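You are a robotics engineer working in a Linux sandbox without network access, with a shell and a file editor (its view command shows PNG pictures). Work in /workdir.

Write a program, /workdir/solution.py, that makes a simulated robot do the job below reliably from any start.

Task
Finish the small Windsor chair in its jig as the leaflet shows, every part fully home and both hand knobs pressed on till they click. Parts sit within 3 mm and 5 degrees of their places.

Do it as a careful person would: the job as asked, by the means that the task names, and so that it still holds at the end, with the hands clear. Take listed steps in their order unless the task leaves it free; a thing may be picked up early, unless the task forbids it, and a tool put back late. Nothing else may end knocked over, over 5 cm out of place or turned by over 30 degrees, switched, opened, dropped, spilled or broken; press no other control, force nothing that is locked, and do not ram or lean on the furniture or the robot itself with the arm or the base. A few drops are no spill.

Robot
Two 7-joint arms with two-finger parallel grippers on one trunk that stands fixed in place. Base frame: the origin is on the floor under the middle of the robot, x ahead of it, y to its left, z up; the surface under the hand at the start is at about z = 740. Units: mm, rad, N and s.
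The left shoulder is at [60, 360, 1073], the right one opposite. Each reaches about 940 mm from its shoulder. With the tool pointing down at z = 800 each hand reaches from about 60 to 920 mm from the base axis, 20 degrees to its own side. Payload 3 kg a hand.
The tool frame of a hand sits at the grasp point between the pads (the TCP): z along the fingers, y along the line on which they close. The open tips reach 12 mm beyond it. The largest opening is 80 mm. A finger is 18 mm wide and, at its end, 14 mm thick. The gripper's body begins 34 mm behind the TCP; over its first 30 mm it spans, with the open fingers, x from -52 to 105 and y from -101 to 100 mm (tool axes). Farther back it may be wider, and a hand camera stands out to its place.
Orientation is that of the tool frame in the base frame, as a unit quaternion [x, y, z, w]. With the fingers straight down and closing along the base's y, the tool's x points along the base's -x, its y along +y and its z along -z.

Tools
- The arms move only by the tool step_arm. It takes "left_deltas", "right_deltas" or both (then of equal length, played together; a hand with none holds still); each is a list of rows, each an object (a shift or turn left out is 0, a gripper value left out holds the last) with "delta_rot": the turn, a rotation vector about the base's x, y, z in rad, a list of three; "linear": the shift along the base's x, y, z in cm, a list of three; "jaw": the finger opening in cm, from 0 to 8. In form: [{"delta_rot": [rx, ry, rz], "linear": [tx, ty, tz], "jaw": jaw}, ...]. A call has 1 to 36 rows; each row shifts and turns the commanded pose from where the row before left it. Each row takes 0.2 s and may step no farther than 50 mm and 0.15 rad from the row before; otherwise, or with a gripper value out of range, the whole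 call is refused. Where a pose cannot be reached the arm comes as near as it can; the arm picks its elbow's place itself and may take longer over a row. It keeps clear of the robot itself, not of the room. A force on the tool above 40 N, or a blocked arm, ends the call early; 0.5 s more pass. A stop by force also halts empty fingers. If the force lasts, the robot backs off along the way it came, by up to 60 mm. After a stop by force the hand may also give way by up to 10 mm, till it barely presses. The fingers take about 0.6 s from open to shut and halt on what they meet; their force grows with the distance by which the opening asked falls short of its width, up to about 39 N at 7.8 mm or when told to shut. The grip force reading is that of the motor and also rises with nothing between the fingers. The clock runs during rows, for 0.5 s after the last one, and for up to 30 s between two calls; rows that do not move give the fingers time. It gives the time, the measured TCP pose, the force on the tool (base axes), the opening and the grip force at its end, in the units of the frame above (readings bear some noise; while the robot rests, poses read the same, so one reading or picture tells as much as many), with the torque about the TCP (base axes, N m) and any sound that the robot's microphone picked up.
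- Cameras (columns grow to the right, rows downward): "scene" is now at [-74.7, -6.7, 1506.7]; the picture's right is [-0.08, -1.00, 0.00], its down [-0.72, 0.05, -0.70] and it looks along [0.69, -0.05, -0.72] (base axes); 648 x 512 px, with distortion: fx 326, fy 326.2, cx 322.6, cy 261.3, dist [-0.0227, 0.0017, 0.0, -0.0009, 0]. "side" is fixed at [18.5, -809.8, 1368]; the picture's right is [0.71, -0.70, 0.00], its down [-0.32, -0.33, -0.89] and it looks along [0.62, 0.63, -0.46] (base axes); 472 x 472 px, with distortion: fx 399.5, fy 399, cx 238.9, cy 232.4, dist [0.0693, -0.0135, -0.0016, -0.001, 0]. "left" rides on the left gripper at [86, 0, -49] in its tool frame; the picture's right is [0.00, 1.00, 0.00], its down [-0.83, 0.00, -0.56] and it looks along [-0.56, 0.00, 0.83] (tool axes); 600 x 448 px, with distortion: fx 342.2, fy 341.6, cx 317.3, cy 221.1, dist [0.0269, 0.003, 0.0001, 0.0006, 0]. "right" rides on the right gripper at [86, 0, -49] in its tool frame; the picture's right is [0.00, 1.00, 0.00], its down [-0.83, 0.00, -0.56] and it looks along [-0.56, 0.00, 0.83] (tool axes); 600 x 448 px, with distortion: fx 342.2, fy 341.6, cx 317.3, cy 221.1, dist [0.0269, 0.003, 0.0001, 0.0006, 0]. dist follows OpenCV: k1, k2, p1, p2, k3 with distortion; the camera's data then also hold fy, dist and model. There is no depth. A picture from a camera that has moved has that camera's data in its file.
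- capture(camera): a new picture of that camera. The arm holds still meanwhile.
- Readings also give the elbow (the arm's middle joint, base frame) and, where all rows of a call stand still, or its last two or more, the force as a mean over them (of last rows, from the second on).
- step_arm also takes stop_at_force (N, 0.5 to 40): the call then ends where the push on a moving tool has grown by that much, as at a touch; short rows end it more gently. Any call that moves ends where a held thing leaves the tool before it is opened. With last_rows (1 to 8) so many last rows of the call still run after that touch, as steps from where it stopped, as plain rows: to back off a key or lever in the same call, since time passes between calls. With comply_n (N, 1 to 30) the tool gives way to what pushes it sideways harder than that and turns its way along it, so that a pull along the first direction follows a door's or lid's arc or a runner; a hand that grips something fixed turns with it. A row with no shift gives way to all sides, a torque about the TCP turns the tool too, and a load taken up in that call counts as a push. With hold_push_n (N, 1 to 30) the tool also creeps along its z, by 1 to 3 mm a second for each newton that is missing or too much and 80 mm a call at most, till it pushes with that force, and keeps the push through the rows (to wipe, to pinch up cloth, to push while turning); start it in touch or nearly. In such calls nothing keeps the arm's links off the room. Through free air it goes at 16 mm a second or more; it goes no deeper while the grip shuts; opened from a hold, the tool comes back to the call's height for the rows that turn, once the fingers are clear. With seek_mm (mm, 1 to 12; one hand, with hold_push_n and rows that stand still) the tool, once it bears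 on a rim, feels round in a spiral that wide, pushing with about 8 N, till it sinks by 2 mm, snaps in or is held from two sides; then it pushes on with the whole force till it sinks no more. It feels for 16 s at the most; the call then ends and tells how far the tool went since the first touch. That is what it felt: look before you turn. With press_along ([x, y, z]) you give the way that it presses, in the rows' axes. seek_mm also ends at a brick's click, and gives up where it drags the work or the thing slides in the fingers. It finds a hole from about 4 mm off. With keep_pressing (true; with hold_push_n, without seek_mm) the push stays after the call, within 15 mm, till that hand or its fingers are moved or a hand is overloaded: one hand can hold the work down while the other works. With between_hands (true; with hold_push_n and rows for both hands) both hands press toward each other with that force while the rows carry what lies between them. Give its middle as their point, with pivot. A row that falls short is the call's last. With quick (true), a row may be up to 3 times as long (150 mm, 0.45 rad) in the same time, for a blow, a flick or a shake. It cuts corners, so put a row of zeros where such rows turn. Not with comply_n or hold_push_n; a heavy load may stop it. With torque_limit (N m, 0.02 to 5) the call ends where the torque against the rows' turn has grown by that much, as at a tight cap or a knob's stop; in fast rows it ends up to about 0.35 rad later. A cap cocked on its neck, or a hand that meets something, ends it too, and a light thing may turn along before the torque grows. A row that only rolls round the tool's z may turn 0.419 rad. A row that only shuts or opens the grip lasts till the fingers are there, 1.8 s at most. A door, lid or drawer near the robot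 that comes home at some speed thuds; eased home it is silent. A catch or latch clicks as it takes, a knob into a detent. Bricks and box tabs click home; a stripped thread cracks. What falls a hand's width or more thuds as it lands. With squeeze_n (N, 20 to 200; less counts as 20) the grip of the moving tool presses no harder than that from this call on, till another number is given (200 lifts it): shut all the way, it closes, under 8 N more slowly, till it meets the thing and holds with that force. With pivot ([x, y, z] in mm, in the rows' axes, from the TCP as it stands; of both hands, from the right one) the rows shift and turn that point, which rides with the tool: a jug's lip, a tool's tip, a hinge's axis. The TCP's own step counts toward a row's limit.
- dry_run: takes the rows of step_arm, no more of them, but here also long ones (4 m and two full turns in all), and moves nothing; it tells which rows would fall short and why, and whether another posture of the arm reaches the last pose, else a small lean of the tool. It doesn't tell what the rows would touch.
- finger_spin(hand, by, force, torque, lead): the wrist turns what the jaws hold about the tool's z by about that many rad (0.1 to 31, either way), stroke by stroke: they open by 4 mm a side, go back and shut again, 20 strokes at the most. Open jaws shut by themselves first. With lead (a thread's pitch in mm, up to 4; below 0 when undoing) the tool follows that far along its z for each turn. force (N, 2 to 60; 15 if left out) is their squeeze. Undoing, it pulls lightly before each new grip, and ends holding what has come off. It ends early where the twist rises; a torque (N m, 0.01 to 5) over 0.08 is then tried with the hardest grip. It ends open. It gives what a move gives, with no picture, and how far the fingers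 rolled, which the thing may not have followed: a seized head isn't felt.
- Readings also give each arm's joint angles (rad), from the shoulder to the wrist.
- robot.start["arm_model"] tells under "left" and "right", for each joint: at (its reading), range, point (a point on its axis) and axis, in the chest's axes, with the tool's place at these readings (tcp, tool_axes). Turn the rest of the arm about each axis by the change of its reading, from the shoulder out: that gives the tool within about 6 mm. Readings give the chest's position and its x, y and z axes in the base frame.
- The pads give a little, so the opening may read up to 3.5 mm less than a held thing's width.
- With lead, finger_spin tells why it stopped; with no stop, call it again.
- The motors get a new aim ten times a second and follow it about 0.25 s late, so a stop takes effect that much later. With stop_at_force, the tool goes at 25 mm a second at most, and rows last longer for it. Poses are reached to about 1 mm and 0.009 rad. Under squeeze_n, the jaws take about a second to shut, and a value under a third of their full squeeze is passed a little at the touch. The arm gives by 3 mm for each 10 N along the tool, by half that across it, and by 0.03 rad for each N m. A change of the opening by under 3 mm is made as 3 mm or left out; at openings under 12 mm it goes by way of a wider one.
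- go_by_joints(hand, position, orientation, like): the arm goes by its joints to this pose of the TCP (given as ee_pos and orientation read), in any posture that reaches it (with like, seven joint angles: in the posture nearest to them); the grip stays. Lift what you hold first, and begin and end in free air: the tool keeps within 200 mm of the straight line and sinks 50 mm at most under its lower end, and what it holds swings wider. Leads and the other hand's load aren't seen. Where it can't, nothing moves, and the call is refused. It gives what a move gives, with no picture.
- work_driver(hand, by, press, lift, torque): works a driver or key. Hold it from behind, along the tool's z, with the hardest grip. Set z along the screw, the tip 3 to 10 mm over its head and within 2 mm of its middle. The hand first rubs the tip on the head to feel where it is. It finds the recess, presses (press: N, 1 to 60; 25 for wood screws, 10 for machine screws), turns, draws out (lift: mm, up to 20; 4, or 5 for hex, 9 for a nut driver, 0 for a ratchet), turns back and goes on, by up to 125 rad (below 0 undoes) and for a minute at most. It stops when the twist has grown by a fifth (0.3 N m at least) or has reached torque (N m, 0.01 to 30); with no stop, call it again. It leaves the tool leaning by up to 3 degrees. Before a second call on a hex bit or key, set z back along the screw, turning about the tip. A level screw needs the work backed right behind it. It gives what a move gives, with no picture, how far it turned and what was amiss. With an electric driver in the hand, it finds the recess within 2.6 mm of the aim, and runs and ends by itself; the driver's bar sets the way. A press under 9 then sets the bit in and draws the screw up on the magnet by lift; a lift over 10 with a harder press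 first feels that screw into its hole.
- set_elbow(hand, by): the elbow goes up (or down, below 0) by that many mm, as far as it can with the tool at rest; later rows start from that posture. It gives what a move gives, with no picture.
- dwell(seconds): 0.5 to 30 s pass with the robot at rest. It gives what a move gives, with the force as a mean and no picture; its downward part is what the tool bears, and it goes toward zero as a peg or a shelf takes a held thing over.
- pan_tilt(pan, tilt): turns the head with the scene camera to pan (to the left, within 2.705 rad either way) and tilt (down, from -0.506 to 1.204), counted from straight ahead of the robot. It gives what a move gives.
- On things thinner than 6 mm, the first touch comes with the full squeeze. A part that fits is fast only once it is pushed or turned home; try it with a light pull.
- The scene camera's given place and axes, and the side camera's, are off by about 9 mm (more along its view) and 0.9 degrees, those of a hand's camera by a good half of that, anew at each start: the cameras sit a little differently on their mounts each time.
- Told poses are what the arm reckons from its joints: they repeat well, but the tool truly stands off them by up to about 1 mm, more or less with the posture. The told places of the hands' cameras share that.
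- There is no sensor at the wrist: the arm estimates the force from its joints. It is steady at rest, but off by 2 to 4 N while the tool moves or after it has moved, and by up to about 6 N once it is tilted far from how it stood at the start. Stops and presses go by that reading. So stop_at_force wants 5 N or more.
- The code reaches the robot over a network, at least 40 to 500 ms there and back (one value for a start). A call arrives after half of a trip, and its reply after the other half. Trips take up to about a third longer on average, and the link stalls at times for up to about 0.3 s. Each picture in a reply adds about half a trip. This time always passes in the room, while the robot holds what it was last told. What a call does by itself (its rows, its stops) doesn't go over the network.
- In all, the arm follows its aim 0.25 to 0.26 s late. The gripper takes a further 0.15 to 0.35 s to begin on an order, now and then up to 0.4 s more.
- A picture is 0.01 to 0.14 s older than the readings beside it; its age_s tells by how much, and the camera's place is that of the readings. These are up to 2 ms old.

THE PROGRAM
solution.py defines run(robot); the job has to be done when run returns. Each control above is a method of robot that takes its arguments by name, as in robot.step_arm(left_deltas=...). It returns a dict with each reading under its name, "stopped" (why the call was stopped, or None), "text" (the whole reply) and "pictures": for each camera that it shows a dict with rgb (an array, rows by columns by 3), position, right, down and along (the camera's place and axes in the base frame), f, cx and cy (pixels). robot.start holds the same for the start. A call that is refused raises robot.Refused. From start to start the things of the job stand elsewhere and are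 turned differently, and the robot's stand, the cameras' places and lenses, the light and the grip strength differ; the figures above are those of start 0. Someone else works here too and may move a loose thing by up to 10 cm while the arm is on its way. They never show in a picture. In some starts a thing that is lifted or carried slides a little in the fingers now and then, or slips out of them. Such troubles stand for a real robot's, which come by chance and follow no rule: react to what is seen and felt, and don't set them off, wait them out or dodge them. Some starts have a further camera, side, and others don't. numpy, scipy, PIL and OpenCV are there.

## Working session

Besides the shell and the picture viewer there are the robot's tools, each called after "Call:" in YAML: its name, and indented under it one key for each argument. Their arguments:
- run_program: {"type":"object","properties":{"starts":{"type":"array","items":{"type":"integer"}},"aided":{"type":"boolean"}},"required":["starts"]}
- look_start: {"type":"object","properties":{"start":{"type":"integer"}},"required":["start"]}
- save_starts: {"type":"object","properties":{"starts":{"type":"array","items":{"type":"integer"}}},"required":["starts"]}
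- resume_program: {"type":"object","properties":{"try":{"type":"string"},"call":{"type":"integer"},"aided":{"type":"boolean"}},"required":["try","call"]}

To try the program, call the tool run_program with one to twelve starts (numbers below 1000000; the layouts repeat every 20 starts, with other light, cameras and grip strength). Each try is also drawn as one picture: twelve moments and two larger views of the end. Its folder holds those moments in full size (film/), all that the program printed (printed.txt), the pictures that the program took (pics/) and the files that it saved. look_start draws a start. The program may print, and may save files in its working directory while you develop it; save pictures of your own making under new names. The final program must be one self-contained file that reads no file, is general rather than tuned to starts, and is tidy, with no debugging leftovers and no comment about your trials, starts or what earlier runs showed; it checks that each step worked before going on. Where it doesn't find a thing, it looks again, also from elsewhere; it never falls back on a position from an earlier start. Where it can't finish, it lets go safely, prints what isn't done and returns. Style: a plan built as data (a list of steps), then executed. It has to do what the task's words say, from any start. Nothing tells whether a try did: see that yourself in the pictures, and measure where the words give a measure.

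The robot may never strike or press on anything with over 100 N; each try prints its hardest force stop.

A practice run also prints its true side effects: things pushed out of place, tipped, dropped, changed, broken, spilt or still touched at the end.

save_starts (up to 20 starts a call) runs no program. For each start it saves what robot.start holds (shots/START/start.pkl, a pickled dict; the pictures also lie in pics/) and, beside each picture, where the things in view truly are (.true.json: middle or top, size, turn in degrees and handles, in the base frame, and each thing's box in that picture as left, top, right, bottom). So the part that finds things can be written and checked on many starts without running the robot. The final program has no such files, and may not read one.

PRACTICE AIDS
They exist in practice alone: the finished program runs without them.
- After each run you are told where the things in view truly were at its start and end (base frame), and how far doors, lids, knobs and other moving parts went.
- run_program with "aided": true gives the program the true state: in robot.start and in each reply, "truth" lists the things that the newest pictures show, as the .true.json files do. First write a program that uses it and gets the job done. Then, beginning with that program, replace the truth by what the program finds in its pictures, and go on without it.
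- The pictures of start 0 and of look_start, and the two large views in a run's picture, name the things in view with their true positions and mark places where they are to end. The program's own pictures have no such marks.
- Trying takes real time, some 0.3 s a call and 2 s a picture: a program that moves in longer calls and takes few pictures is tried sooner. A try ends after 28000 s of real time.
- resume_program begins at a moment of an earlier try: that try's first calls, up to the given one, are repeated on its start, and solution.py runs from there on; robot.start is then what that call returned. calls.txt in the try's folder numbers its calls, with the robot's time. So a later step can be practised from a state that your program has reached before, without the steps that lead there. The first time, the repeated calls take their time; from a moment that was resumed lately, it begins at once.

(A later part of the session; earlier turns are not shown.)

Call:
run_program:
  starts: [220,221,222,223,224,225,226,227,228,229]
  aided: true

```text
start 220: the program ran to its end; ended at 1375 s after 1034 calls; force stops 0; side effects: none; picture: runs/026_start220/film.png
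truly, at the start (base frame, mm): long spindle middle [726.0, 285.0, 835.0], turned -64.0 degrees; long spindle middle [746.0, 244.0, 835.0], turned -64.0 degrees; long spindle middle [766.0, 204.0, 835.0], turned -64.0 degrees; long spindle middle [787.0, 164.0, 835.0], turned -64.0 degrees; long spindle middle [807.0, 123.0, 835.0], turned -64.0 degrees; short spindle middle [687.0, 240.0, 789.0], turned -64.0 degrees; short spindle middle [707.0, 200.0, 789.0], turned -64.0 degrees; short spindle middle [727.0, 159.0, 789.0], turned -64.0 degrees; short spindle middle [747.0, 119.0, 789.0], turned -64.0 degrees; arm post middle [648.0, 195.0, 793.0], turned -64.0 degrees; arm post middle [688.0, 115.0, 793.0], turned -64.0 degrees; bent arm rail middle [688.0, -339.0, 753.0], turned -11.0 degrees; curved crest rail middle [453.0, -155.0, 755.0], turned -80.0 degrees; walnut leg wedge middle [521.0, 166.0, 759.0], turned -122.0 degrees; walnut leg wedge middle [500.0, 132.0, 759.0], turned -122.0 degrees; walnut leg wedge middle [479.0, 98.0, 759.0], turned -122.0 degrees
truly, at the end (base frame, mm): long spindle middle [695.0, -156.0, 946.0], turned -107.0 degrees; long spindle middle [715.0, -99.0, 946.0], turned -123.0 degrees; long spindle middle [710.0, -69.0, 946.0], turned -102.0 degrees; long spindle middle [861.0, -63.0, 745.0], turned 154.0 degrees; long spindle middle [710.0, -129.0, 946.0], turned -174.0 degrees; short spindle middle [668.0, -178.0, 900.0], turned 0.0 degrees; short spindle middle [634.0, -11.0, 900.0], turned -106.0 degrees; short spindle middle [668.0, -21.0, 900.0], turned -1.0 degrees; short spindle middle [634.0, -187.0, 900.0], turned -72.0 degrees; arm post middle [591.0, -187.0, 906.0], turned -87.0 degrees; arm post middle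 [592.0, -11.0, 904.0], turned -35.0 degrees; bent arm rail middle [648.0, -99.0, 939.0], turned 90.0 degrees; curved crest rail middle [695.0, -98.0, 1033.0], turned -90.0 degrees; walnut leg wedge middle [654.0, -63.0, 877.0], turned -90.0 degrees; walnut leg wedge middle [654.0, -135.0, 877.0], turned -90.0 degrees; walnut leg wedge middle [570.0, -47.0, 878.0], turned -90.0 degrees
OK (no drop)
long spindle 5 of 5: the long spindle slipped out of the fingers
FAIL long spindle 5 of 5 neither hand can take the long spindle to its place
short spindle 3 of 4: the short spindle slipped out of the fingers
OK 
arm post 1 of 2: the arm post slipped out of the fingers
OK 
arm rail: the arm rail slipped out of the fingers
OK 
hand knob 2 of 2: the hand knob slipped out of the fingers
FAIL hand knob 2 of 2 the hand knob isn't to be seen anywhere
crest rail: the crest rail slipped out of the fingers
OK

start 221: the program ran to its end; ended at 2298 s after 1340 calls; force stops 0; side effects: wc stump on the floor; picture: runs/026_start221/film.png
truly, at the start (base frame, mm): long spindle middle [665.0, 351.0, 835.0], turned -89.0 degrees; long spindle middle [666.0, 305.0, 835.0], turned -89.0 degrees; long spindle middle [666.0, 261.0, 835.0], turned -89.0 degrees; long spindle middle [667.0, 215.0, 835.0], turned -89.0 degrees; long spindle middle [667.0, 171.0, 835.0], turned -89.0 degrees; short spindle middle [610.0, 327.0, 789.0], turned -89.0 degrees; short spindle middle [611.0, 282.0, 789.0], turned -89.0 degrees; short spindle middle [611.0, 237.0, 789.0], turned -89.0 degrees; short spindle middle [612.0, 192.0, 789.0], turned -89.0 degrees; arm post middle [556.0, 304.0, 793.0], turned -89.0 degrees; arm post middle [557.0, 214.0, 793.0], turned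 -89.0 degrees; bent arm rail middle [585.0, -377.0, 752.0], turned 79.0 degrees; curved crest rail middle [390.0, -434.0, 755.0], turned 19.0 degrees; walnut leg wedge middle [419.0, 331.0, 759.0], turned -118.0 degrees; walnut leg wedge middle [401.0, 295.0, 759.0], turned -118.0 degrees; walnut leg wedge middle [382.0, 260.0, 759.0], turned -118.0 degrees
truly, at the end (base frame, mm): long spindle middle [596.0, 6.0, 946.0], turned -120.0 degrees; long spindle middle [611.0, -20.0, 946.0], turned -150.0 degrees; long spindle middle [617.0, -50.0, 946.0], turned -180.0 degrees; long spindle middle [611.0, -80.0, 946.0], turned 150.0 degrees; long spindle middle [596.0, -107.0, 946.0], turned -60.0 degrees; short spindle middle [569.0, -129.0, 900.0], turned 26.0 degrees; short spindle middle [568.0, 28.0, 900.0], turned 0.0 degrees; short spindle middle [534.0, 37.0, 900.0], turned -120.0 degrees; short spindle middle [535.0, -138.0, 900.0], turned -180.0 degrees; arm post middle [410.0, 398.0, 9.0], turned 127.0 degrees; arm post middle [493.0, -139.0, 904.0], turned 150.0 degrees; bent arm rail middle [550.0, -50.0, 937.0], turned -90.0 degrees; curved crest rail middle [599.0, -50.0, 1035.0], turned -90.0 degrees; walnut leg wedge middle [555.0, -87.0, 877.0], turned -90.0 degrees; walnut leg wedge middle [555.0, -14.0, 877.0], turned -90.0 degrees; walnut leg wedge middle [471.0, -103.0, 878.0], turned -90.0 degrees
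wedge 2 of 4: the wedge slipped out of the fingers
OK 
wedge 4 of 4: there is no clear way for the left hand
wedge 4 of 4: the left hand was stopped in row 3 (left hand): the arm was blocked (arm near the robot's body); the commanded pose is now the measured one
OK (no drop)
OK (no drop)
arm post 1 of 2: the arm post slipped out of the fingers
OK 
arm post 2 of 2: the robot refused go_by_joints: it found no way there; nothing moved
arm post 2 of 2: the robot refused go_by_joints: it found no way there; nothing moved
arm post 2 of 2: the robot refused go_by_joints: it found no way there; nothing moved
arm post 2 of 2: the robot refused go_by_joints: it found no way there; nothing moved
arm post 2 of 2: the robot refused go_by_joints: it found no way there; nothing moved
arm post 2 of 2: the robot refused go_by_joints: it found no way there; nothing moved
arm post 2 of 2: the robot refused go_by_joints: it found no way there; nothing moved
arm post 2 of 2: the robot refused go_by_joints: it found no way there; nothing moved
arm post 2 of 2: the robot refused go_by_joints: it found no way there; nothing moved
FAIL arm post 2 of 2 arm post 2 of 2 failed 9 times
While withdrawing: the robot refused go_by_joints: it found no way there; nothing moved
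arm rail: the arm rail slipped out of the fingers
OK 
hand knob 1 of 2: the hand knob slipped out of the fingers
OK 
hand knob 2 of 2: the hand knob isn't in its place
FAIL hand knob 2 of 2 neither hand can take the hand knob to its place
crest rail: the crest rail slipped out of the fingers
crest rail: the crest rail slipped out of the fingers
crest rail: the crest rail isn't where it was
OK

start 222: the program ran to its end; ended at 1978 s after 1466 calls; force stops 0; side effects: none; picture: runs/026_start222/film.png
truly, at the start (base frame, mm): long spindle middle [618.0, 315.0, 835.0], turned -78.0 degrees; long spindle middle [627.0, 271.0, 835.0], turned -78.0 degrees; long spindle middle [636.0, 227.0, 835.0], turned -78.0 degrees; long spindle middle [645.0, 183.0, 835.0], turned -78.0 degrees; long spindle middle [654.0, 139.0, 835.0], turned -78.0 degrees; short spindle middle [569.0, 282.0, 789.0], turned -78.0 degrees; short spindle middle [578.0, 238.0, 789.0], turned -78.0 degrees; short spindle middle [587.0, 194.0, 789.0], turned -78.0 degrees; short spindle middle [596.0, 150.0, 789.0], turned -78.0 degrees; arm post middle [519.0, 249.0, 793.0], turned -78.0 degrees; arm post middle [538.0, 161.0, 793.0], turned -78.0 degrees; bent arm rail middle [645.0, -367.0, 758.0], turned -88.0 degrees; curved crest rail middle [462.0, -278.0, 755.0], turned 37.0 degrees; walnut leg wedge middle [424.0, 174.0, 759.0], turned -103.0 degrees; walnut leg wedge middle [416.0, 135.0, 759.0], turned -103.0 degrees; walnut leg wedge middle [407.0, 96.0, 759.0], turned -103.0 degrees
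truly, at the end (base frame, mm): long spindle middle [645.0, -105.0, 946.0], turned -91.0 degrees; long spindle middle [661.0, -79.0, 946.0], turned -151.0 degrees; long spindle middle [665.0, -48.0, 946.0], turned -122.0 degrees; long spindle middle [661.0, -18.0, 946.0], turned -90.0 degrees; long spindle middle [601.0, 209.0, 767.0], turned 47.0 degrees; short spindle middle [618.0, -127.0, 900.0], turned 3.0 degrees; short spindle middle [584.0, -136.0, 900.0], turned -58.0 degrees; short spindle middle [619.0, 30.0, 900.0], turned -2.0 degrees; short spindle middle [581.0, 158.0, 768.0], turned -116.0 degrees; arm post middle [543.0, 40.0, 905.0], turned -91.0 degrees; arm post middle [542.0, -136.0, 905.0], turned -61.0 degrees; bent arm rail middle [599.0, -48.0, 937.0], turned -90.0 degrees; curved crest rail middle [641.0, -43.0, 1036.0], turned -100.0 degrees; walnut leg wedge middle [521.0, 5.0, 878.0], turned -91.0 degrees; walnut leg wedge middle [520.0, -99.0, 878.0], turned -91.0 degrees; walnut leg wedge middle [605.0, -12.0, 877.0], turned -91.0 degrees
wedge 3 of 4: the wedge isn't in its place
OK 
long spindle 1 of 5: the long spindle slipped out of the fingers
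OK 
FAIL long spindle 5 of 5 neither hand can take the long spindle to its place
short spindle 1 of 4: the left hand didn't arrive
short spindle 4 of 4: the short spindle slipped out of the fingers
FAIL short spindle 4 of 4 neither hand can take the short spindle to its place
OK (no drop)
arm rail: the arm rail slipped out of the fingers
OK 
hand knob 2 of 2: the hand knob slipped out of the fingers
hand knob 2 of 2: the hand knob isn't where it was
hand knob 2 of 2: the hand knob isn't where it was
hand knob 2 of 2: the hand knob isn't where it was
hand knob 2 of 2: the hand knob isn't where it was
hand knob 2 of 2: the hand knob isn't where it was
hand knob 2 of 2: the hand knob isn't where it was
hand knob 2 of 2: the hand knob isn't where it was
hand knob 2 of 2: the hand knob isn't where it was
FAIL hand knob 2 of 2 hand knob 2 of 2 failed 9 times
crest rail: the crest rail slipped out of the fingers
crest rail: the crest rail isn't in its place
FAIL crest rail the crest rail isn't to be seen anywhere

start 223: the program ran to its end; ended at 2613 s after 1337 calls; force stops 0; side effects: none; picture: runs/026_start223/film.png
truly, at the start (base frame, mm): long spindle middle [631.0, 404.0, 835.0], turned -104.0 degrees; long spindle middle [621.0, 360.0, 835.0], turned -104.0 degrees; long spindle middle [610.0, 316.0, 835.0], turned -104.0 degrees; long spindle middle [600.0, 272.0, 835.0], turned -104.0 degrees; long spindle middle [589.0, 229.0, 835.0], turned -104.0 degrees; short spindle middle [573.0, 395.0, 789.0], turned -104.0 degrees; short spindle middle [562.0, 351.0, 789.0], turned -104.0 degrees; short spindle middle [551.0, 307.0, 789.0], turned -104.0 degrees; short spindle middle [541.0, 264.0, 789.0], turned -104.0 degrees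; arm post middle [514.0, 386.0, 793.0], turned -104.0 degrees; arm post middle [493.0, 298.0, 793.0], turned -104.0 degrees; bent arm rail middle [580.0, -308.0, 749.0], turned 1.0 degrees; curved crest rail middle [388.0, -166.0, 755.0], turned -97.0 degrees; walnut leg wedge middle [355.0, 427.0, 759.0], turned -76.0 degrees; walnut leg wedge middle [365.0, 389.0, 759.0], turned -76.0 degrees; walnut leg wedge middle [374.0, 350.0, 759.0], turned -76.0 degrees
truly, at the end (base frame, mm): long spindle middle [596.0, 106.0, 946.0], turned -131.0 degrees; long spindle middle [611.0, 79.0, 946.0], turned -159.0 degrees; long spindle middle [617.0, 49.0, 946.0], turned -180.0 degrees; long spindle middle [611.0, 19.0, 946.0], turned 157.0 degrees; long spindle middle [596.0, -7.0, 946.0], turned -152.0 degrees; short spindle middle [592.0, 323.0, 768.0], turned -55.0 degrees; short spindle middle [568.0, -29.0, 900.0], turned 72.0 degrees; short spindle middle [568.0, 128.0, 900.0], turned 22.0 degrees; short spindle middle [535.0, -38.0, 900.0], turned -78.0 degrees; arm post middle [492.0, 138.0, 904.0], turned -138.0 degrees; arm post middle [492.0, -38.0, 904.0], turned -114.0 degrees; bent arm rail middle [550.0, 49.0, 937.0], turned -90.0 degrees; curved crest rail middle [599.0, 49.0, 1035.0], turned -90.0 degrees; walnut leg wedge middle [554.0, 85.0, 877.0], turned -90.0 degrees; walnut leg wedge middle [470.0, 101.0, 878.0], turned -90.0 degrees; walnut leg wedge middle [470.0, -2.0, 878.0], turned -90.0 degrees
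wedge 3 of 4: the wedge slipped out of the fingers
OK 
wedge 4 of 4: there is no clear way for the left hand
OK (no drop)
short spindle 1 of 4: the short spindle slipped out of the fingers
OK 
FAIL short spindle 4 of 4 neither hand can take the short spindle to its place
arm post 1 of 2: the arm post slipped out of the fingers
OK 
arm rail: the arm rail slipped out of the fingers
OK 
hand knob 2 of 2: the hand knob slipped out of the fingers
hand knob 2 of 2: the hand knob isn't where it was
OK 
crest rail: the crest rail slipped out of the fingers
OK

start 224: the program ran to its end; ended at 1462 s after 1022 calls; force stops 0; side effects: none; picture: runs/026_start224/film.png
truly, at the start (base frame, mm): long spindle middle [750.0, 253.0, 835.0], turned -88.0 degrees; long spindle middle [751.0, 208.0, 835.0], turned -88.0 degrees; long spindle middle [753.0, 163.0, 835.0], turned -88.0 degrees; long spindle middle [754.0, 118.0, 835.0], turned -88.0 degrees; long spindle middle [755.0, 73.0, 835.0], turned -88.0 degrees; short spindle middle [696.0, 229.0, 789.0], turned -88.0 degrees; short spindle middle [697.0, 184.0, 789.0], turned -88.0 degrees; short spindle middle [698.0, 139.0, 789.0], turned -88.0 degrees; short spindle middle [700.0, 94.0, 789.0], turned -88.0 degrees; arm post middle [641.0, 205.0, 793.0], turned -88.0 degrees; arm post middle [644.0, 115.0, 793.0], turned -88.0 degrees; bent arm rail middle [749.0, -403.0, 749.0], turned 92.0 degrees; curved crest rail middle [522.0, -421.0, 755.0], turned 30.0 degrees; walnut leg wedge middle [539.0, 115.0, 759.0], turned -102.0 degrees; walnut leg wedge middle [531.0, 76.0, 759.0], turned -102.0 degrees; walnut leg wedge middle [523.0, 37.0, 759.0], turned -102.0 degrees
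truly, at the end (base frame, mm): long spindle middle [746.0, -92.0, 946.0], turned -107.0 degrees; long spindle middle [761.0, -119.0, 946.0], turned -154.0 degrees; long spindle middle [766.0, -149.0, 946.0], turned -8.0 degrees; long spindle middle [761.0, -179.0, 946.0], turned 156.0 degrees; long spindle middle [746.0, -206.0, 946.0], turned -113.0 degrees; short spindle middle [718.0, -71.0, 900.0], turned -41.0 degrees; short spindle middle [684.0, -61.0, 900.0], turned -122.0 degrees; short spindle middle [685.0, -237.0, 900.0], turned -138.0 degrees; short spindle middle [718.0, -227.0, 900.0], turned -126.0 degrees; arm post middle [642.0, -61.0, 904.0], turned -109.0 degrees; arm post middle [643.0, -237.0, 904.0], turned -119.0 degrees; bent arm rail middle [699.0, -149.0, 937.0], turned -90.0 degrees; curved crest rail middle [749.0, -149.0, 1035.0], turned -90.0 degrees; walnut leg wedge middle [620.0, -98.0, 878.0], turned -90.0 degrees; walnut leg wedge middle [621.0, -201.0, 877.0], turned -90.0 degrees; walnut leg wedge middle [704.0, -113.0, 877.0], turned -90.0 degrees
OK (no drop)
long spindle 3 of 5: the long spindle slipped out of the fingers
OK 
short spindle 2 of 4: the short spindle slipped out of the fingers
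OK 
arm post 2 of 2: the arm post slipped out of the fingers
OK 
arm rail: the arm rail slipped out of the fingers
OK 
OK (no drop)
crest rail: the crest rail slipped out of the fingers
OK

start 225: the program ran to its end; ended at 2670 s after 2031 calls; force stops 0; side effects: none; picture: runs/026_start225/film.png
truly, at the start (base frame, mm): long spindle middle [638.0, 184.0, 835.0], turned -112.0 degrees; long spindle middle [621.0, 142.0, 835.0], turned -112.0 degrees; long spindle middle [605.0, 101.0, 835.0], turned -112.0 degrees; long spindle middle [588.0, 59.0, 835.0], turned -112.0 degrees; long spindle middle [571.0, 17.0, 835.0], turned -112.0 degrees; short spindle middle [579.0, 184.0, 789.0], turned -112.0 degrees; short spindle middle [562.0, 142.0, 789.0], turned -112.0 degrees; short spindle middle [545.0, 100.0, 789.0], turned -112.0 degrees; short spindle middle [528.0, 59.0, 789.0], turned -112.0 degrees; arm post middle [519.0, 183.0, 793.0], turned -112.0 degrees; arm post middle [486.0, 100.0, 793.0], turned -112.0 degrees; bent arm rail middle [547.0, -472.0, 754.0], turned -90.0 degrees; curved crest rail middle [386.0, -453.0, 755.0], turned -114.0 degrees; walnut leg wedge middle [336.0, 229.0, 759.0], turned -80.0 degrees; walnut leg wedge middle [343.0, 190.0, 759.0], turned -80.0 degrees; walnut leg wedge middle [350.0, 150.0, 759.0], turned -80.0 degrees
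truly, at the end (base frame, mm): long spindle middle [546.0, -94.0, 946.0], turned -134.0 degrees; long spindle middle [561.0, -120.0, 946.0], turned -160.0 degrees; long spindle middle [566.0, -150.0, 946.0], turned 180.0 degrees; long spindle middle [561.0, -181.0, 946.0], turned 162.0 degrees; long spindle middle [545.0, -207.0, 946.0], turned -172.0 degrees; short spindle middle [517.0, -229.0, 900.0], turned 29.0 degrees; short spindle middle [519.0, -72.0, 900.0], turned -12.0 degrees; short spindle middle [484.0, -238.0, 900.0], turned -90.0 degrees; short spindle middle [497.0, -151.0, 918.0], turned -62.0 degrees; arm post middle [443.0, -61.0, 904.0], turned -141.0 degrees; arm post middle [441.0, -237.0, 904.0], turned -99.0 degrees; bent arm rail middle [499.0, -150.0, 937.0], turned -90.0 degrees; curved crest rail middle [386.0, -453.0, 755.0], turned -114.0 degrees; walnut leg wedge middle [420.0, -201.0, 878.0], turned -91.0 degrees; walnut leg wedge middle [504.0, -114.0, 877.0], turned -90.0 degrees; walnut leg wedge middle [504.0, -186.0, 878.0], turned -90.0 degrees
wedge 1 of 4: the wedge slipped out of the fingers
OK 
FAIL wedge 4 of 4 neither hand can take the wedge to its place
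OK (no drop)
short spindle 3 of 4: the short spindle slipped out of the fingers
short spindle 3 of 4: the short spindle isn't where it was
short spindle 3 of 4: the short spindle isn't where it was
OK 
FAIL short spindle 4 of 4 neither hand can take the short spindle to its place
OK (no drop)
arm rail: the arm rail slipped out of the fingers
OK 
hand knob 2 of 2: there is no clear way for the right hand
hand knob 2 of 2: the hand knob slipped out of the fingers
hand knob 2 of 2: the right hand didn't arrive
hand knob 2 of 2: the right hand didn't arrive
hand knob 2 of 2: the right hand didn't arrive
hand knob 2 of 2: the right hand didn't arrive
hand knob 2 of 2: the right hand didn't arrive
hand knob 2 of 2: the right hand didn't arrive
hand knob 2 of 2: the right hand didn't arrive
FAIL hand knob 2 of 2 hand knob 2 of 2 failed 9 times
While withdrawing: the right hand didn't arrive
crest rail: the right hand didn't arrive
crest rail: the right hand didn't arrive
crest rail: the right hand didn't arrive
crest rail: the right hand didn't arrive
crest rail: the right hand didn't arrive
crest rail: the right hand didn't arrive
crest rail: the right hand didn't arrive
crest rail: the right hand didn't arrive
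crest rail: the right hand didn't arrive
FAIL crest rail crest rail failed 9 times
While withdrawing: the right hand didn't arrive
While withdrawing: the right hand didn't arrive

start 226: the program ran to its end; ended at 1777 s after 1032 calls; force stops 0; side effects: none; picture: runs/026_start226/film.png
truly, at the start (base frame, mm): long spindle middle [807.0, 186.0, 835.0], turned -115.0 degrees; long spindle middle [789.0, 145.0, 835.0], turned -115.0 degrees; long spindle middle [770.0, 104.0, 835.0], turned -115.0 degrees; long spindle middle [751.0, 63.0, 835.0], turned -115.0 degrees; long spindle middle [732.0, 23.0, 835.0], turned -115.0 degrees; short spindle middle [748.0, 189.0, 789.0], turned -115.0 degrees; short spindle middle [729.0, 148.0, 789.0], turned -115.0 degrees; short spindle middle [710.0, 107.0, 789.0], turned -115.0 degrees; short spindle middle [692.0, 66.0, 789.0], turned -115.0 degrees; arm post middle [689.0, 191.0, 793.0], turned -115.0 degrees; arm post middle [651.0, 110.0, 793.0], turned -115.0 degrees; bent arm rail middle [764.0, -442.0, 751.0], turned 7.0 degrees; curved crest rail middle [551.0, -445.0, 755.0], turned -79.0 degrees; walnut leg wedge middle [532.0, 200.0, 759.0], turned -100.0 degrees; walnut leg wedge middle [526.0, 160.0, 759.0], turned -100.0 degrees; walnut leg wedge middle [519.0, 121.0, 759.0], turned -100.0 degrees
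truly, at the end (base frame, mm): long spindle middle [762.0, -120.0, 946.0], turned -136.0 degrees; long spindle middle [767.0, -151.0, 946.0], turned 146.0 degrees; long spindle middle [880.0, -167.0, 745.0], turned -36.0 degrees; long spindle middle [761.0, -181.0, 946.0], turned 130.0 degrees; long spindle middle [746.0, -207.0, 946.0], turned -136.0 degrees; short spindle middle [719.0, -72.0, 900.0], turned -22.0 degrees; short spindle middle [684.0, -238.0, 900.0], turned -170.0 degrees; short spindle middle [718.0, -229.0, 900.0], turned -163.0 degrees; short spindle middle [686.0, -62.0, 900.0], turned 140.0 degrees; arm post middle [643.0, -62.0, 904.0], turned -140.0 degrees; arm post middle [642.0, -238.0, 904.0], turned -20.0 degrees; bent arm rail middle [763.0, -450.0, 752.0], turned 6.0 degrees; curved crest rail middle [551.0, -445.0, 755.0], turned -79.0 degrees; walnut leg wedge middle [706.0, -114.0, 878.0], turned -90.0 degrees; walnut leg wedge middle [622.0, -98.0, 878.0], turned -90.0 degrees; walnut leg wedge middle [620.0, -202.0, 878.0], turned -90.0 degrees
wedge 4 of 4: the wedge isn't where it was
wedge 4 of 4: the wedge slipped out of the fingers
OK 
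long spindle 3 of 5: the long spindle isn't in its place
OK 
FAIL long spindle 5 of 5 neither hand can take the long spindle to its place
short spindle 1 of 4: the short spindle slipped out of the fingers
OK 
arm post 1 of 2: the arm post isn't in its place
OK 
arm rail: the arm rail slipped out of the fingers
FAIL arm rail the arm rail isn't to be seen anywhere

start 227: the program ran to its end; ended at 2275 s after 2056 calls; force stops 2, the hardest at 40 N; side effects: none; picture: runs/026_start227/film.png
truly, at the start (base frame, mm): long spindle middle [715.0, 430.0, 835.0], turned -66.0 degrees; long spindle middle [734.0, 389.0, 835.0], turned -66.0 degrees; long spindle middle [752.0, 348.0, 835.0], turned -66.0 degrees; long spindle middle [771.0, 307.0, 835.0], turned -66.0 degrees; long spindle middle [789.0, 266.0, 835.0], turned -66.0 degrees; short spindle middle [675.0, 387.0, 789.0], turned -66.0 degrees; short spindle middle [693.0, 346.0, 789.0], turned -66.0 degrees; short spindle middle [712.0, 305.0, 789.0], turned -66.0 degrees; short spindle middle [730.0, 264.0, 789.0], turned -66.0 degrees; arm post middle [634.0, 343.0, 793.0], turned -66.0 degrees; arm post middle [671.0, 261.0, 793.0], turned -66.0 degrees; bent arm rail middle [604.0, -256.0, 758.0], turned -83.0 degrees; curved crest rail middle [441.0, -39.0, 755.0], turned 127.0 degrees; walnut leg wedge middle [499.0, 359.0, 759.0], turned -109.0 degrees; walnut leg wedge middle [486.0, 322.0, 759.0], turned -109.0 degrees; walnut leg wedge middle [473.0, 284.0, 759.0], turned -109.0 degrees
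truly, at the end (base frame, mm): long spindle middle [696.0, -7.0, 946.0], turned -90.0 degrees; long spindle middle [711.0, 19.0, 946.0], turned -135.0 degrees; long spindle middle [716.0, 50.0, 946.0], turned -116.0 degrees; long spindle middle [711.0, 80.0, 946.0], turned -93.0 degrees; long spindle middle [696.0, 106.0, 946.0], turned -83.0 degrees; short spindle middle [668.0, -29.0, 900.0], turned 39.0 degrees; short spindle middle [668.0, 128.0, 900.0], turned -2.0 degrees; short spindle middle [634.0, 137.0, 900.0], turned -100.0 degrees; short spindle middle [634.0, -38.0, 900.0], turned -99.0 degrees; arm post middle [592.0, -39.0, 904.0], turned -92.0 degrees; arm post middle [670.0, 261.0, 793.0], turned -67.0 degrees; bent arm rail middle [649.0, 50.0, 937.0], turned -90.0 degrees; curved crest rail middle [441.0, -39.0, 755.0], turned 127.0 degrees; walnut leg wedge middle [570.0, -3.0, 878.0], turned 90.0 degrees; walnut leg wedge middle [654.0, 13.0, 877.0], turned -90.0 degrees; walnut leg wedge middle [570.0, 101.0, 878.0], turned -90.0 degrees
wedge 1 of 4: the wedge slipped out of the fingers
OK 
wedge 3 of 4: the wedge wasn't gripped
OK (no drop)
short spindle 3 of 4: the short spindle slipped out of the fingers
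OK 
arm post 2 of 2: the arm post slipped out of the fingers
arm post 2 of 2: the arm post isn't where it was
FAIL arm post 2 of 2 the arm post isn't to be seen anywhere
arm rail: the arm rail slipped out of the fingers
OK 
hand knob 2 of 2: the right hand didn't arrive
hand knob 2 of 2: the right hand didn't arrive
hand knob 2 of 2: the right hand didn't arrive
hand knob 2 of 2: the right hand didn't arrive
hand knob 2 of 2: the right hand didn't arrive
hand knob 2 of 2: the right hand didn't arrive
hand knob 2 of 2: the right hand didn't arrive
hand knob 2 of 2: the right hand didn't arrive
hand knob 2 of 2: the right hand didn't arrive
FAIL hand knob 2 of 2 hand knob 2 of 2 failed 9 times
While withdrawing: the right hand didn't arrive
crest rail: the right hand didn't arrive
crest rail: the right hand didn't arrive
crest rail: the right hand didn't arrive
crest rail: the right hand didn't arrive
crest rail: the right hand didn't arrive
crest rail: the right hand didn't arrive
crest rail: the right hand didn't arrive
crest rail: the right hand didn't arrive
crest rail: the right hand didn't arrive
FAIL crest rail crest rail failed 9 times
While withdrawing: the right hand didn't arrive
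While withdrawing: the right hand didn't arrive

start 228: the program ran to its end; ended at 3191 s after 2077 calls; force stops 0; side effects: none; picture: runs/026_start228/film.png
truly, at the start (base frame, mm): long spindle middle [558.0, 395.0, 835.0], turned -83.0 degrees; long spindle middle [564.0, 351.0, 835.0], turned -83.0 degrees; long spindle middle [570.0, 306.0, 835.0], turned -83.0 degrees; long spindle middle [576.0, 262.0, 835.0], turned -83.0 degrees; long spindle middle [582.0, 217.0, 835.0], turned -83.0 degrees; short spindle middle [507.0, 366.0, 789.0], turned -83.0 degrees; short spindle middle [513.0, 321.0, 789.0], turned -83.0 degrees; short spindle middle [518.0, 277.0, 789.0], turned -83.0 degrees; short spindle middle [524.0, 232.0, 789.0], turned -83.0 degrees; arm post middle [455.0, 337.0, 793.0], turned -83.0 degrees; arm post middle [467.0, 247.0, 793.0], turned -83.0 degrees; bent arm rail middle [613.0, -265.0, 749.0], turned 95.0 degrees; curved crest rail middle [391.0, -397.0, 755.0], turned 3.0 degrees; walnut leg wedge middle [352.0, 324.0, 759.0], turned -93.0 degrees; walnut leg wedge middle [350.0, 284.0, 759.0], turned -93.0 degrees; walnut leg wedge middle [347.0, 244.0, 759.0], turned -93.0 degrees
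truly, at the end (base frame, mm): long spindle middle [611.0, 30.0, 946.0], turned -99.0 degrees; long spindle middle [596.0, 57.0, 946.0], turned -116.0 degrees; long spindle middle [616.0, 0.0, 946.0], turned -179.0 degrees; long spindle middle [611.0, -30.0, 946.0], turned 159.0 degrees; long spindle middle [596.0, -56.0, 946.0], turned -68.0 degrees; short spindle middle [568.0, -78.0, 900.0], turned 37.0 degrees; short spindle middle [568.0, 79.0, 900.0], turned -7.0 degrees; short spindle middle [534.0, 88.0, 900.0], turned -117.0 degrees; short spindle middle [535.0, -88.0, 900.0], turned -37.0 degrees; arm post middle [492.0, 88.0, 905.0], turned -96.0 degrees; arm post middle [492.0, -88.0, 904.0], turned -90.0 degrees; bent arm rail middle [549.0, 0.0, 937.0], turned -90.0 degrees; curved crest rail middle [599.0, 0.0, 1035.0], turned -90.0 degrees; walnut leg wedge middle [470.0, 52.0, 878.0], turned -90.0 degrees; walnut leg wedge middle [424.0, 77.0, 751.0], turned -111.0 degrees; walnut leg wedge middle [554.0, 36.0, 877.0], turned -90.0 degrees
wedge 3 of 4: the wedge slipped out of the fingers
wedge 3 of 4: the wedge isn't where it was
FAIL wedge 3 of 4 the wedge isn't to be seen anywhere
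long spindle 1 of 5: the long spindle slipped out of the fingers
OK 
short spindle 2 of 4: the short spindle slipped out of the fingers
OK 
OK (no drop)
arm rail: the arm rail slipped out of the fingers
OK 
hand knob 1 of 2: the hand knob slipped out of the fingers
hand knob 1 of 2: the hand knob won't go in
hand knob 1 of 2: the hand knob won't go in
hand knob 1 of 2: the hand knob won't go in
hand knob 1 of 2: the hand knob won't go in
hand knob 1 of 2: the hand knob won't go in
hand knob 1 of 2: the hand knob can't be made out in the fingers
hand knob 1 of 2: the hand knob won't go in
hand knob 1 of 2: the hand knob won't go in
FAIL hand knob 1 of 2 hand knob 1 of 2 failed 9 times
crest rail: the crest rail slipped out of the fingers
OK

start 229: the program ran to its end; ended at 1704 s after 1231 calls; force stops 12, the hardest at 57 N; side effects: none; picture: runs/026_start229/film.png
truly, at the start (base frame, mm): long spindle middle [640.0, 347.0, 835.0], turned -88.0 degrees; long spindle middle [641.0, 302.0, 835.0], turned -88.0 degrees; long spindle middle [643.0, 257.0, 835.0], turned -88.0 degrees; long spindle middle [644.0, 212.0, 835.0], turned -88.0 degrees; long spindle middle [645.0, 167.0, 835.0], turned -88.0 degrees; short spindle middle [586.0, 323.0, 789.0], turned -88.0 degrees; short spindle middle [587.0, 278.0, 789.0], turned -88.0 degrees; short spindle middle [588.0, 233.0, 789.0], turned -88.0 degrees; short spindle middle [589.0, 188.0, 789.0], turned -88.0 degrees; arm post middle [531.0, 299.0, 793.0], turned -88.0 degrees; arm post middle [534.0, 209.0, 793.0], turned -88.0 degrees; bent arm rail middle [646.0, -298.0, 758.0], turned -86.0 degrees; curved crest rail middle [484.0, -372.0, 755.0], turned -93.0 degrees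; walnut hand knob middle [415.0, -248.0, 748.0], turned 74.0 degrees; walnut hand knob middle [440.0, -25.0, 748.0], turned 151.0 degrees; small windsor chair middle [581.0, -50.0, 808.0], turned -90.0 degrees
truly, at the end (base frame, mm): long spindle middle [629.0, 271.0, 835.0], turned -115.0 degrees; long spindle middle [646.0, 6.0, 946.0], turned -119.0 degrees; long spindle middle [667.0, -50.0, 946.0], turned -180.0 degrees; long spindle middle [661.0, -81.0, 946.0], turned 174.0 degrees; long spindle middle [646.0, -107.0, 946.0], turned -156.0 degrees; short spindle middle [618.0, -128.0, 900.0], turned 40.0 degrees; short spindle middle [559.0, 217.0, 789.0], turned -85.0 degrees; short spindle middle [584.0, -138.0, 900.0], turned -7.0 degrees; arm post middle [542.0, 38.0, 905.0], turned -111.0 degrees; arm post middle [542.0, -138.0, 905.0], turned -90.0 degrees; bent arm rail middle [600.0, -50.0, 937.0], turned -90.0 degrees; curved crest rail middle [585.0, -80.0, 904.0], turned -154.0 degrees; walnut leg wedge middle [604.0, -86.0, 877.0], turned -90.0 degrees; walnut hand knob middle [543.0, -139.0, 952.0], turned 127.0 degrees; walnut hand knob middle [542.0, 38.0, 952.0], turned 139.0 degrees; short oak rung middle [453.0, -542.0, 818.0], turned -90.0 degrees
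wedge 2 of 4: the wedge slipped out of the fingers
OK 
long spindle 4 of 5: the long spindle slipped out of the fingers
FAIL long spindle 4 of 5 the long spindle isn't to be seen anywhere
short spindle 1 of 4: the left hand was stopped in row 2 (left hand): the force on the tool passed its limit at 57 N (the readings are from after the stop); the commanded pose is now the measured one
short spindle 1 of 4: the short spindle isn't where it was
short spindle 1 of 4: the left hand didn't arrive
short spindle 1 of 4: the left hand was stopped in row 4 (left hand): the force on the tool passed its limit at 44 N (the readings are from after the stop); the commanded pose is now the measured one
short spindle 1 of 4: the short spindle isn't where it was
short spindle 2 of 4: the short spindle can't be got between the fingers
short spindle 2 of 4: the short spindle can't be got between the fingers
short spindle 2 of 4: the short spindle can't be got between the fingers
short spindle 2 of 4: the short spindle can't be got between the fingers
short spindle 2 of 4: the short spindle can't be got between the fingers
short spindle 2 of 4: the short spindle can't be got between the fingers
short spindle 2 of 4: the short spindle can't be got between the fingers
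short spindle 2 of 4: the short spindle can't be got between the fingers
short spindle 2 of 4: the short spindle can't be got between the fingers
FAIL short spindle 2 of 4 short spindle 2 of 4 failed 9 times
short spindle 3 of 4: the short spindle slipped out of the fingers
OK 
arm post 2 of 2: the arm post slipped out of the fingers
OK 
arm rail: the arm rail slipped out of the fingers
OK 
hand knob 1 of 2: the hand knob slipped out of the fingers
OK 
crest rail: the crest rail isn't in its place
FAIL crest rail the crest rail isn't to be seen anywhere
```

```bash
cd /workdir; ls; wc -l src/*.py; cat mk.sh; cat final_run.py; cat x6.py; ls runs | tail -20
```

```text
ba0.pkl
ba0.py
base.py
chairs.pkl
dev.py
ed.py
final.py
final_run.py
hook.py
last.sh
m1.py
m2.py
m3.py
m4.py
m5.py
mk.sh
mont.py
pics
res.sh
runs
shots
solution.py
src
src_017
src_019
src_022
src_024
src_old
start0
stats.py
t.py
t1.py
tr.py
v
vis.py
x1.py
x2.py
x3.py
x4.py
x5.py
x6.py
x7.py
x8.py
xr.py
xs.py
  184 src/a_geom.py
  182 src/b_kit.py
  232 src/c_vision.py
  306 src/d_arm.py
   28 src/e_cal.py
  222 src/f_plan.py
  347 src/g_shop.py
  421 src/h_job.py
   66 src/z_dbg.py
 1988 total
#!/bin/bash
cat /workdir/src/[a-y]_*.py /workdir/src/z_dbg.py $1 > /workdir/solution.py


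def run(robot):
    joiner, left = Joiner(robot), list(PLAN)
    try:
        joiner.survey()
        while left:
            joiner.do(left[0])
            left.pop(0)
    except Exception as reason:
        print(f"Stopped: {reason}")
    joiner.withdraw()
    print("Not done: " + ", ".join(step.name for step in left) if left else "The chair is finished.")
import traceback
def run(robot):
    shop=DBG['shop']=Joiner(robot); step=None
    try:
        shop.survey(); save_state(shop,0)
        for k,step in enumerate(PLAN):
            shop.do(step); save_state(shop,k+1)
        print('DONE')
    except Exception as e:
        print('TROUBLE',step and step.name,e); note('TROUBLE',traceback.format_exc()[-900:]); save_state(shop,99)
    shop.withdraw()
025_start210
025_start211
025_start212
025_start213
025_start214
025_start215
025_start216
025_start217
025_start218
025_start219
026_start220
026_start221
026_start222
026_start223
026_start224
026_start225
026_start226
026_start227
026_start228
026_start229
```

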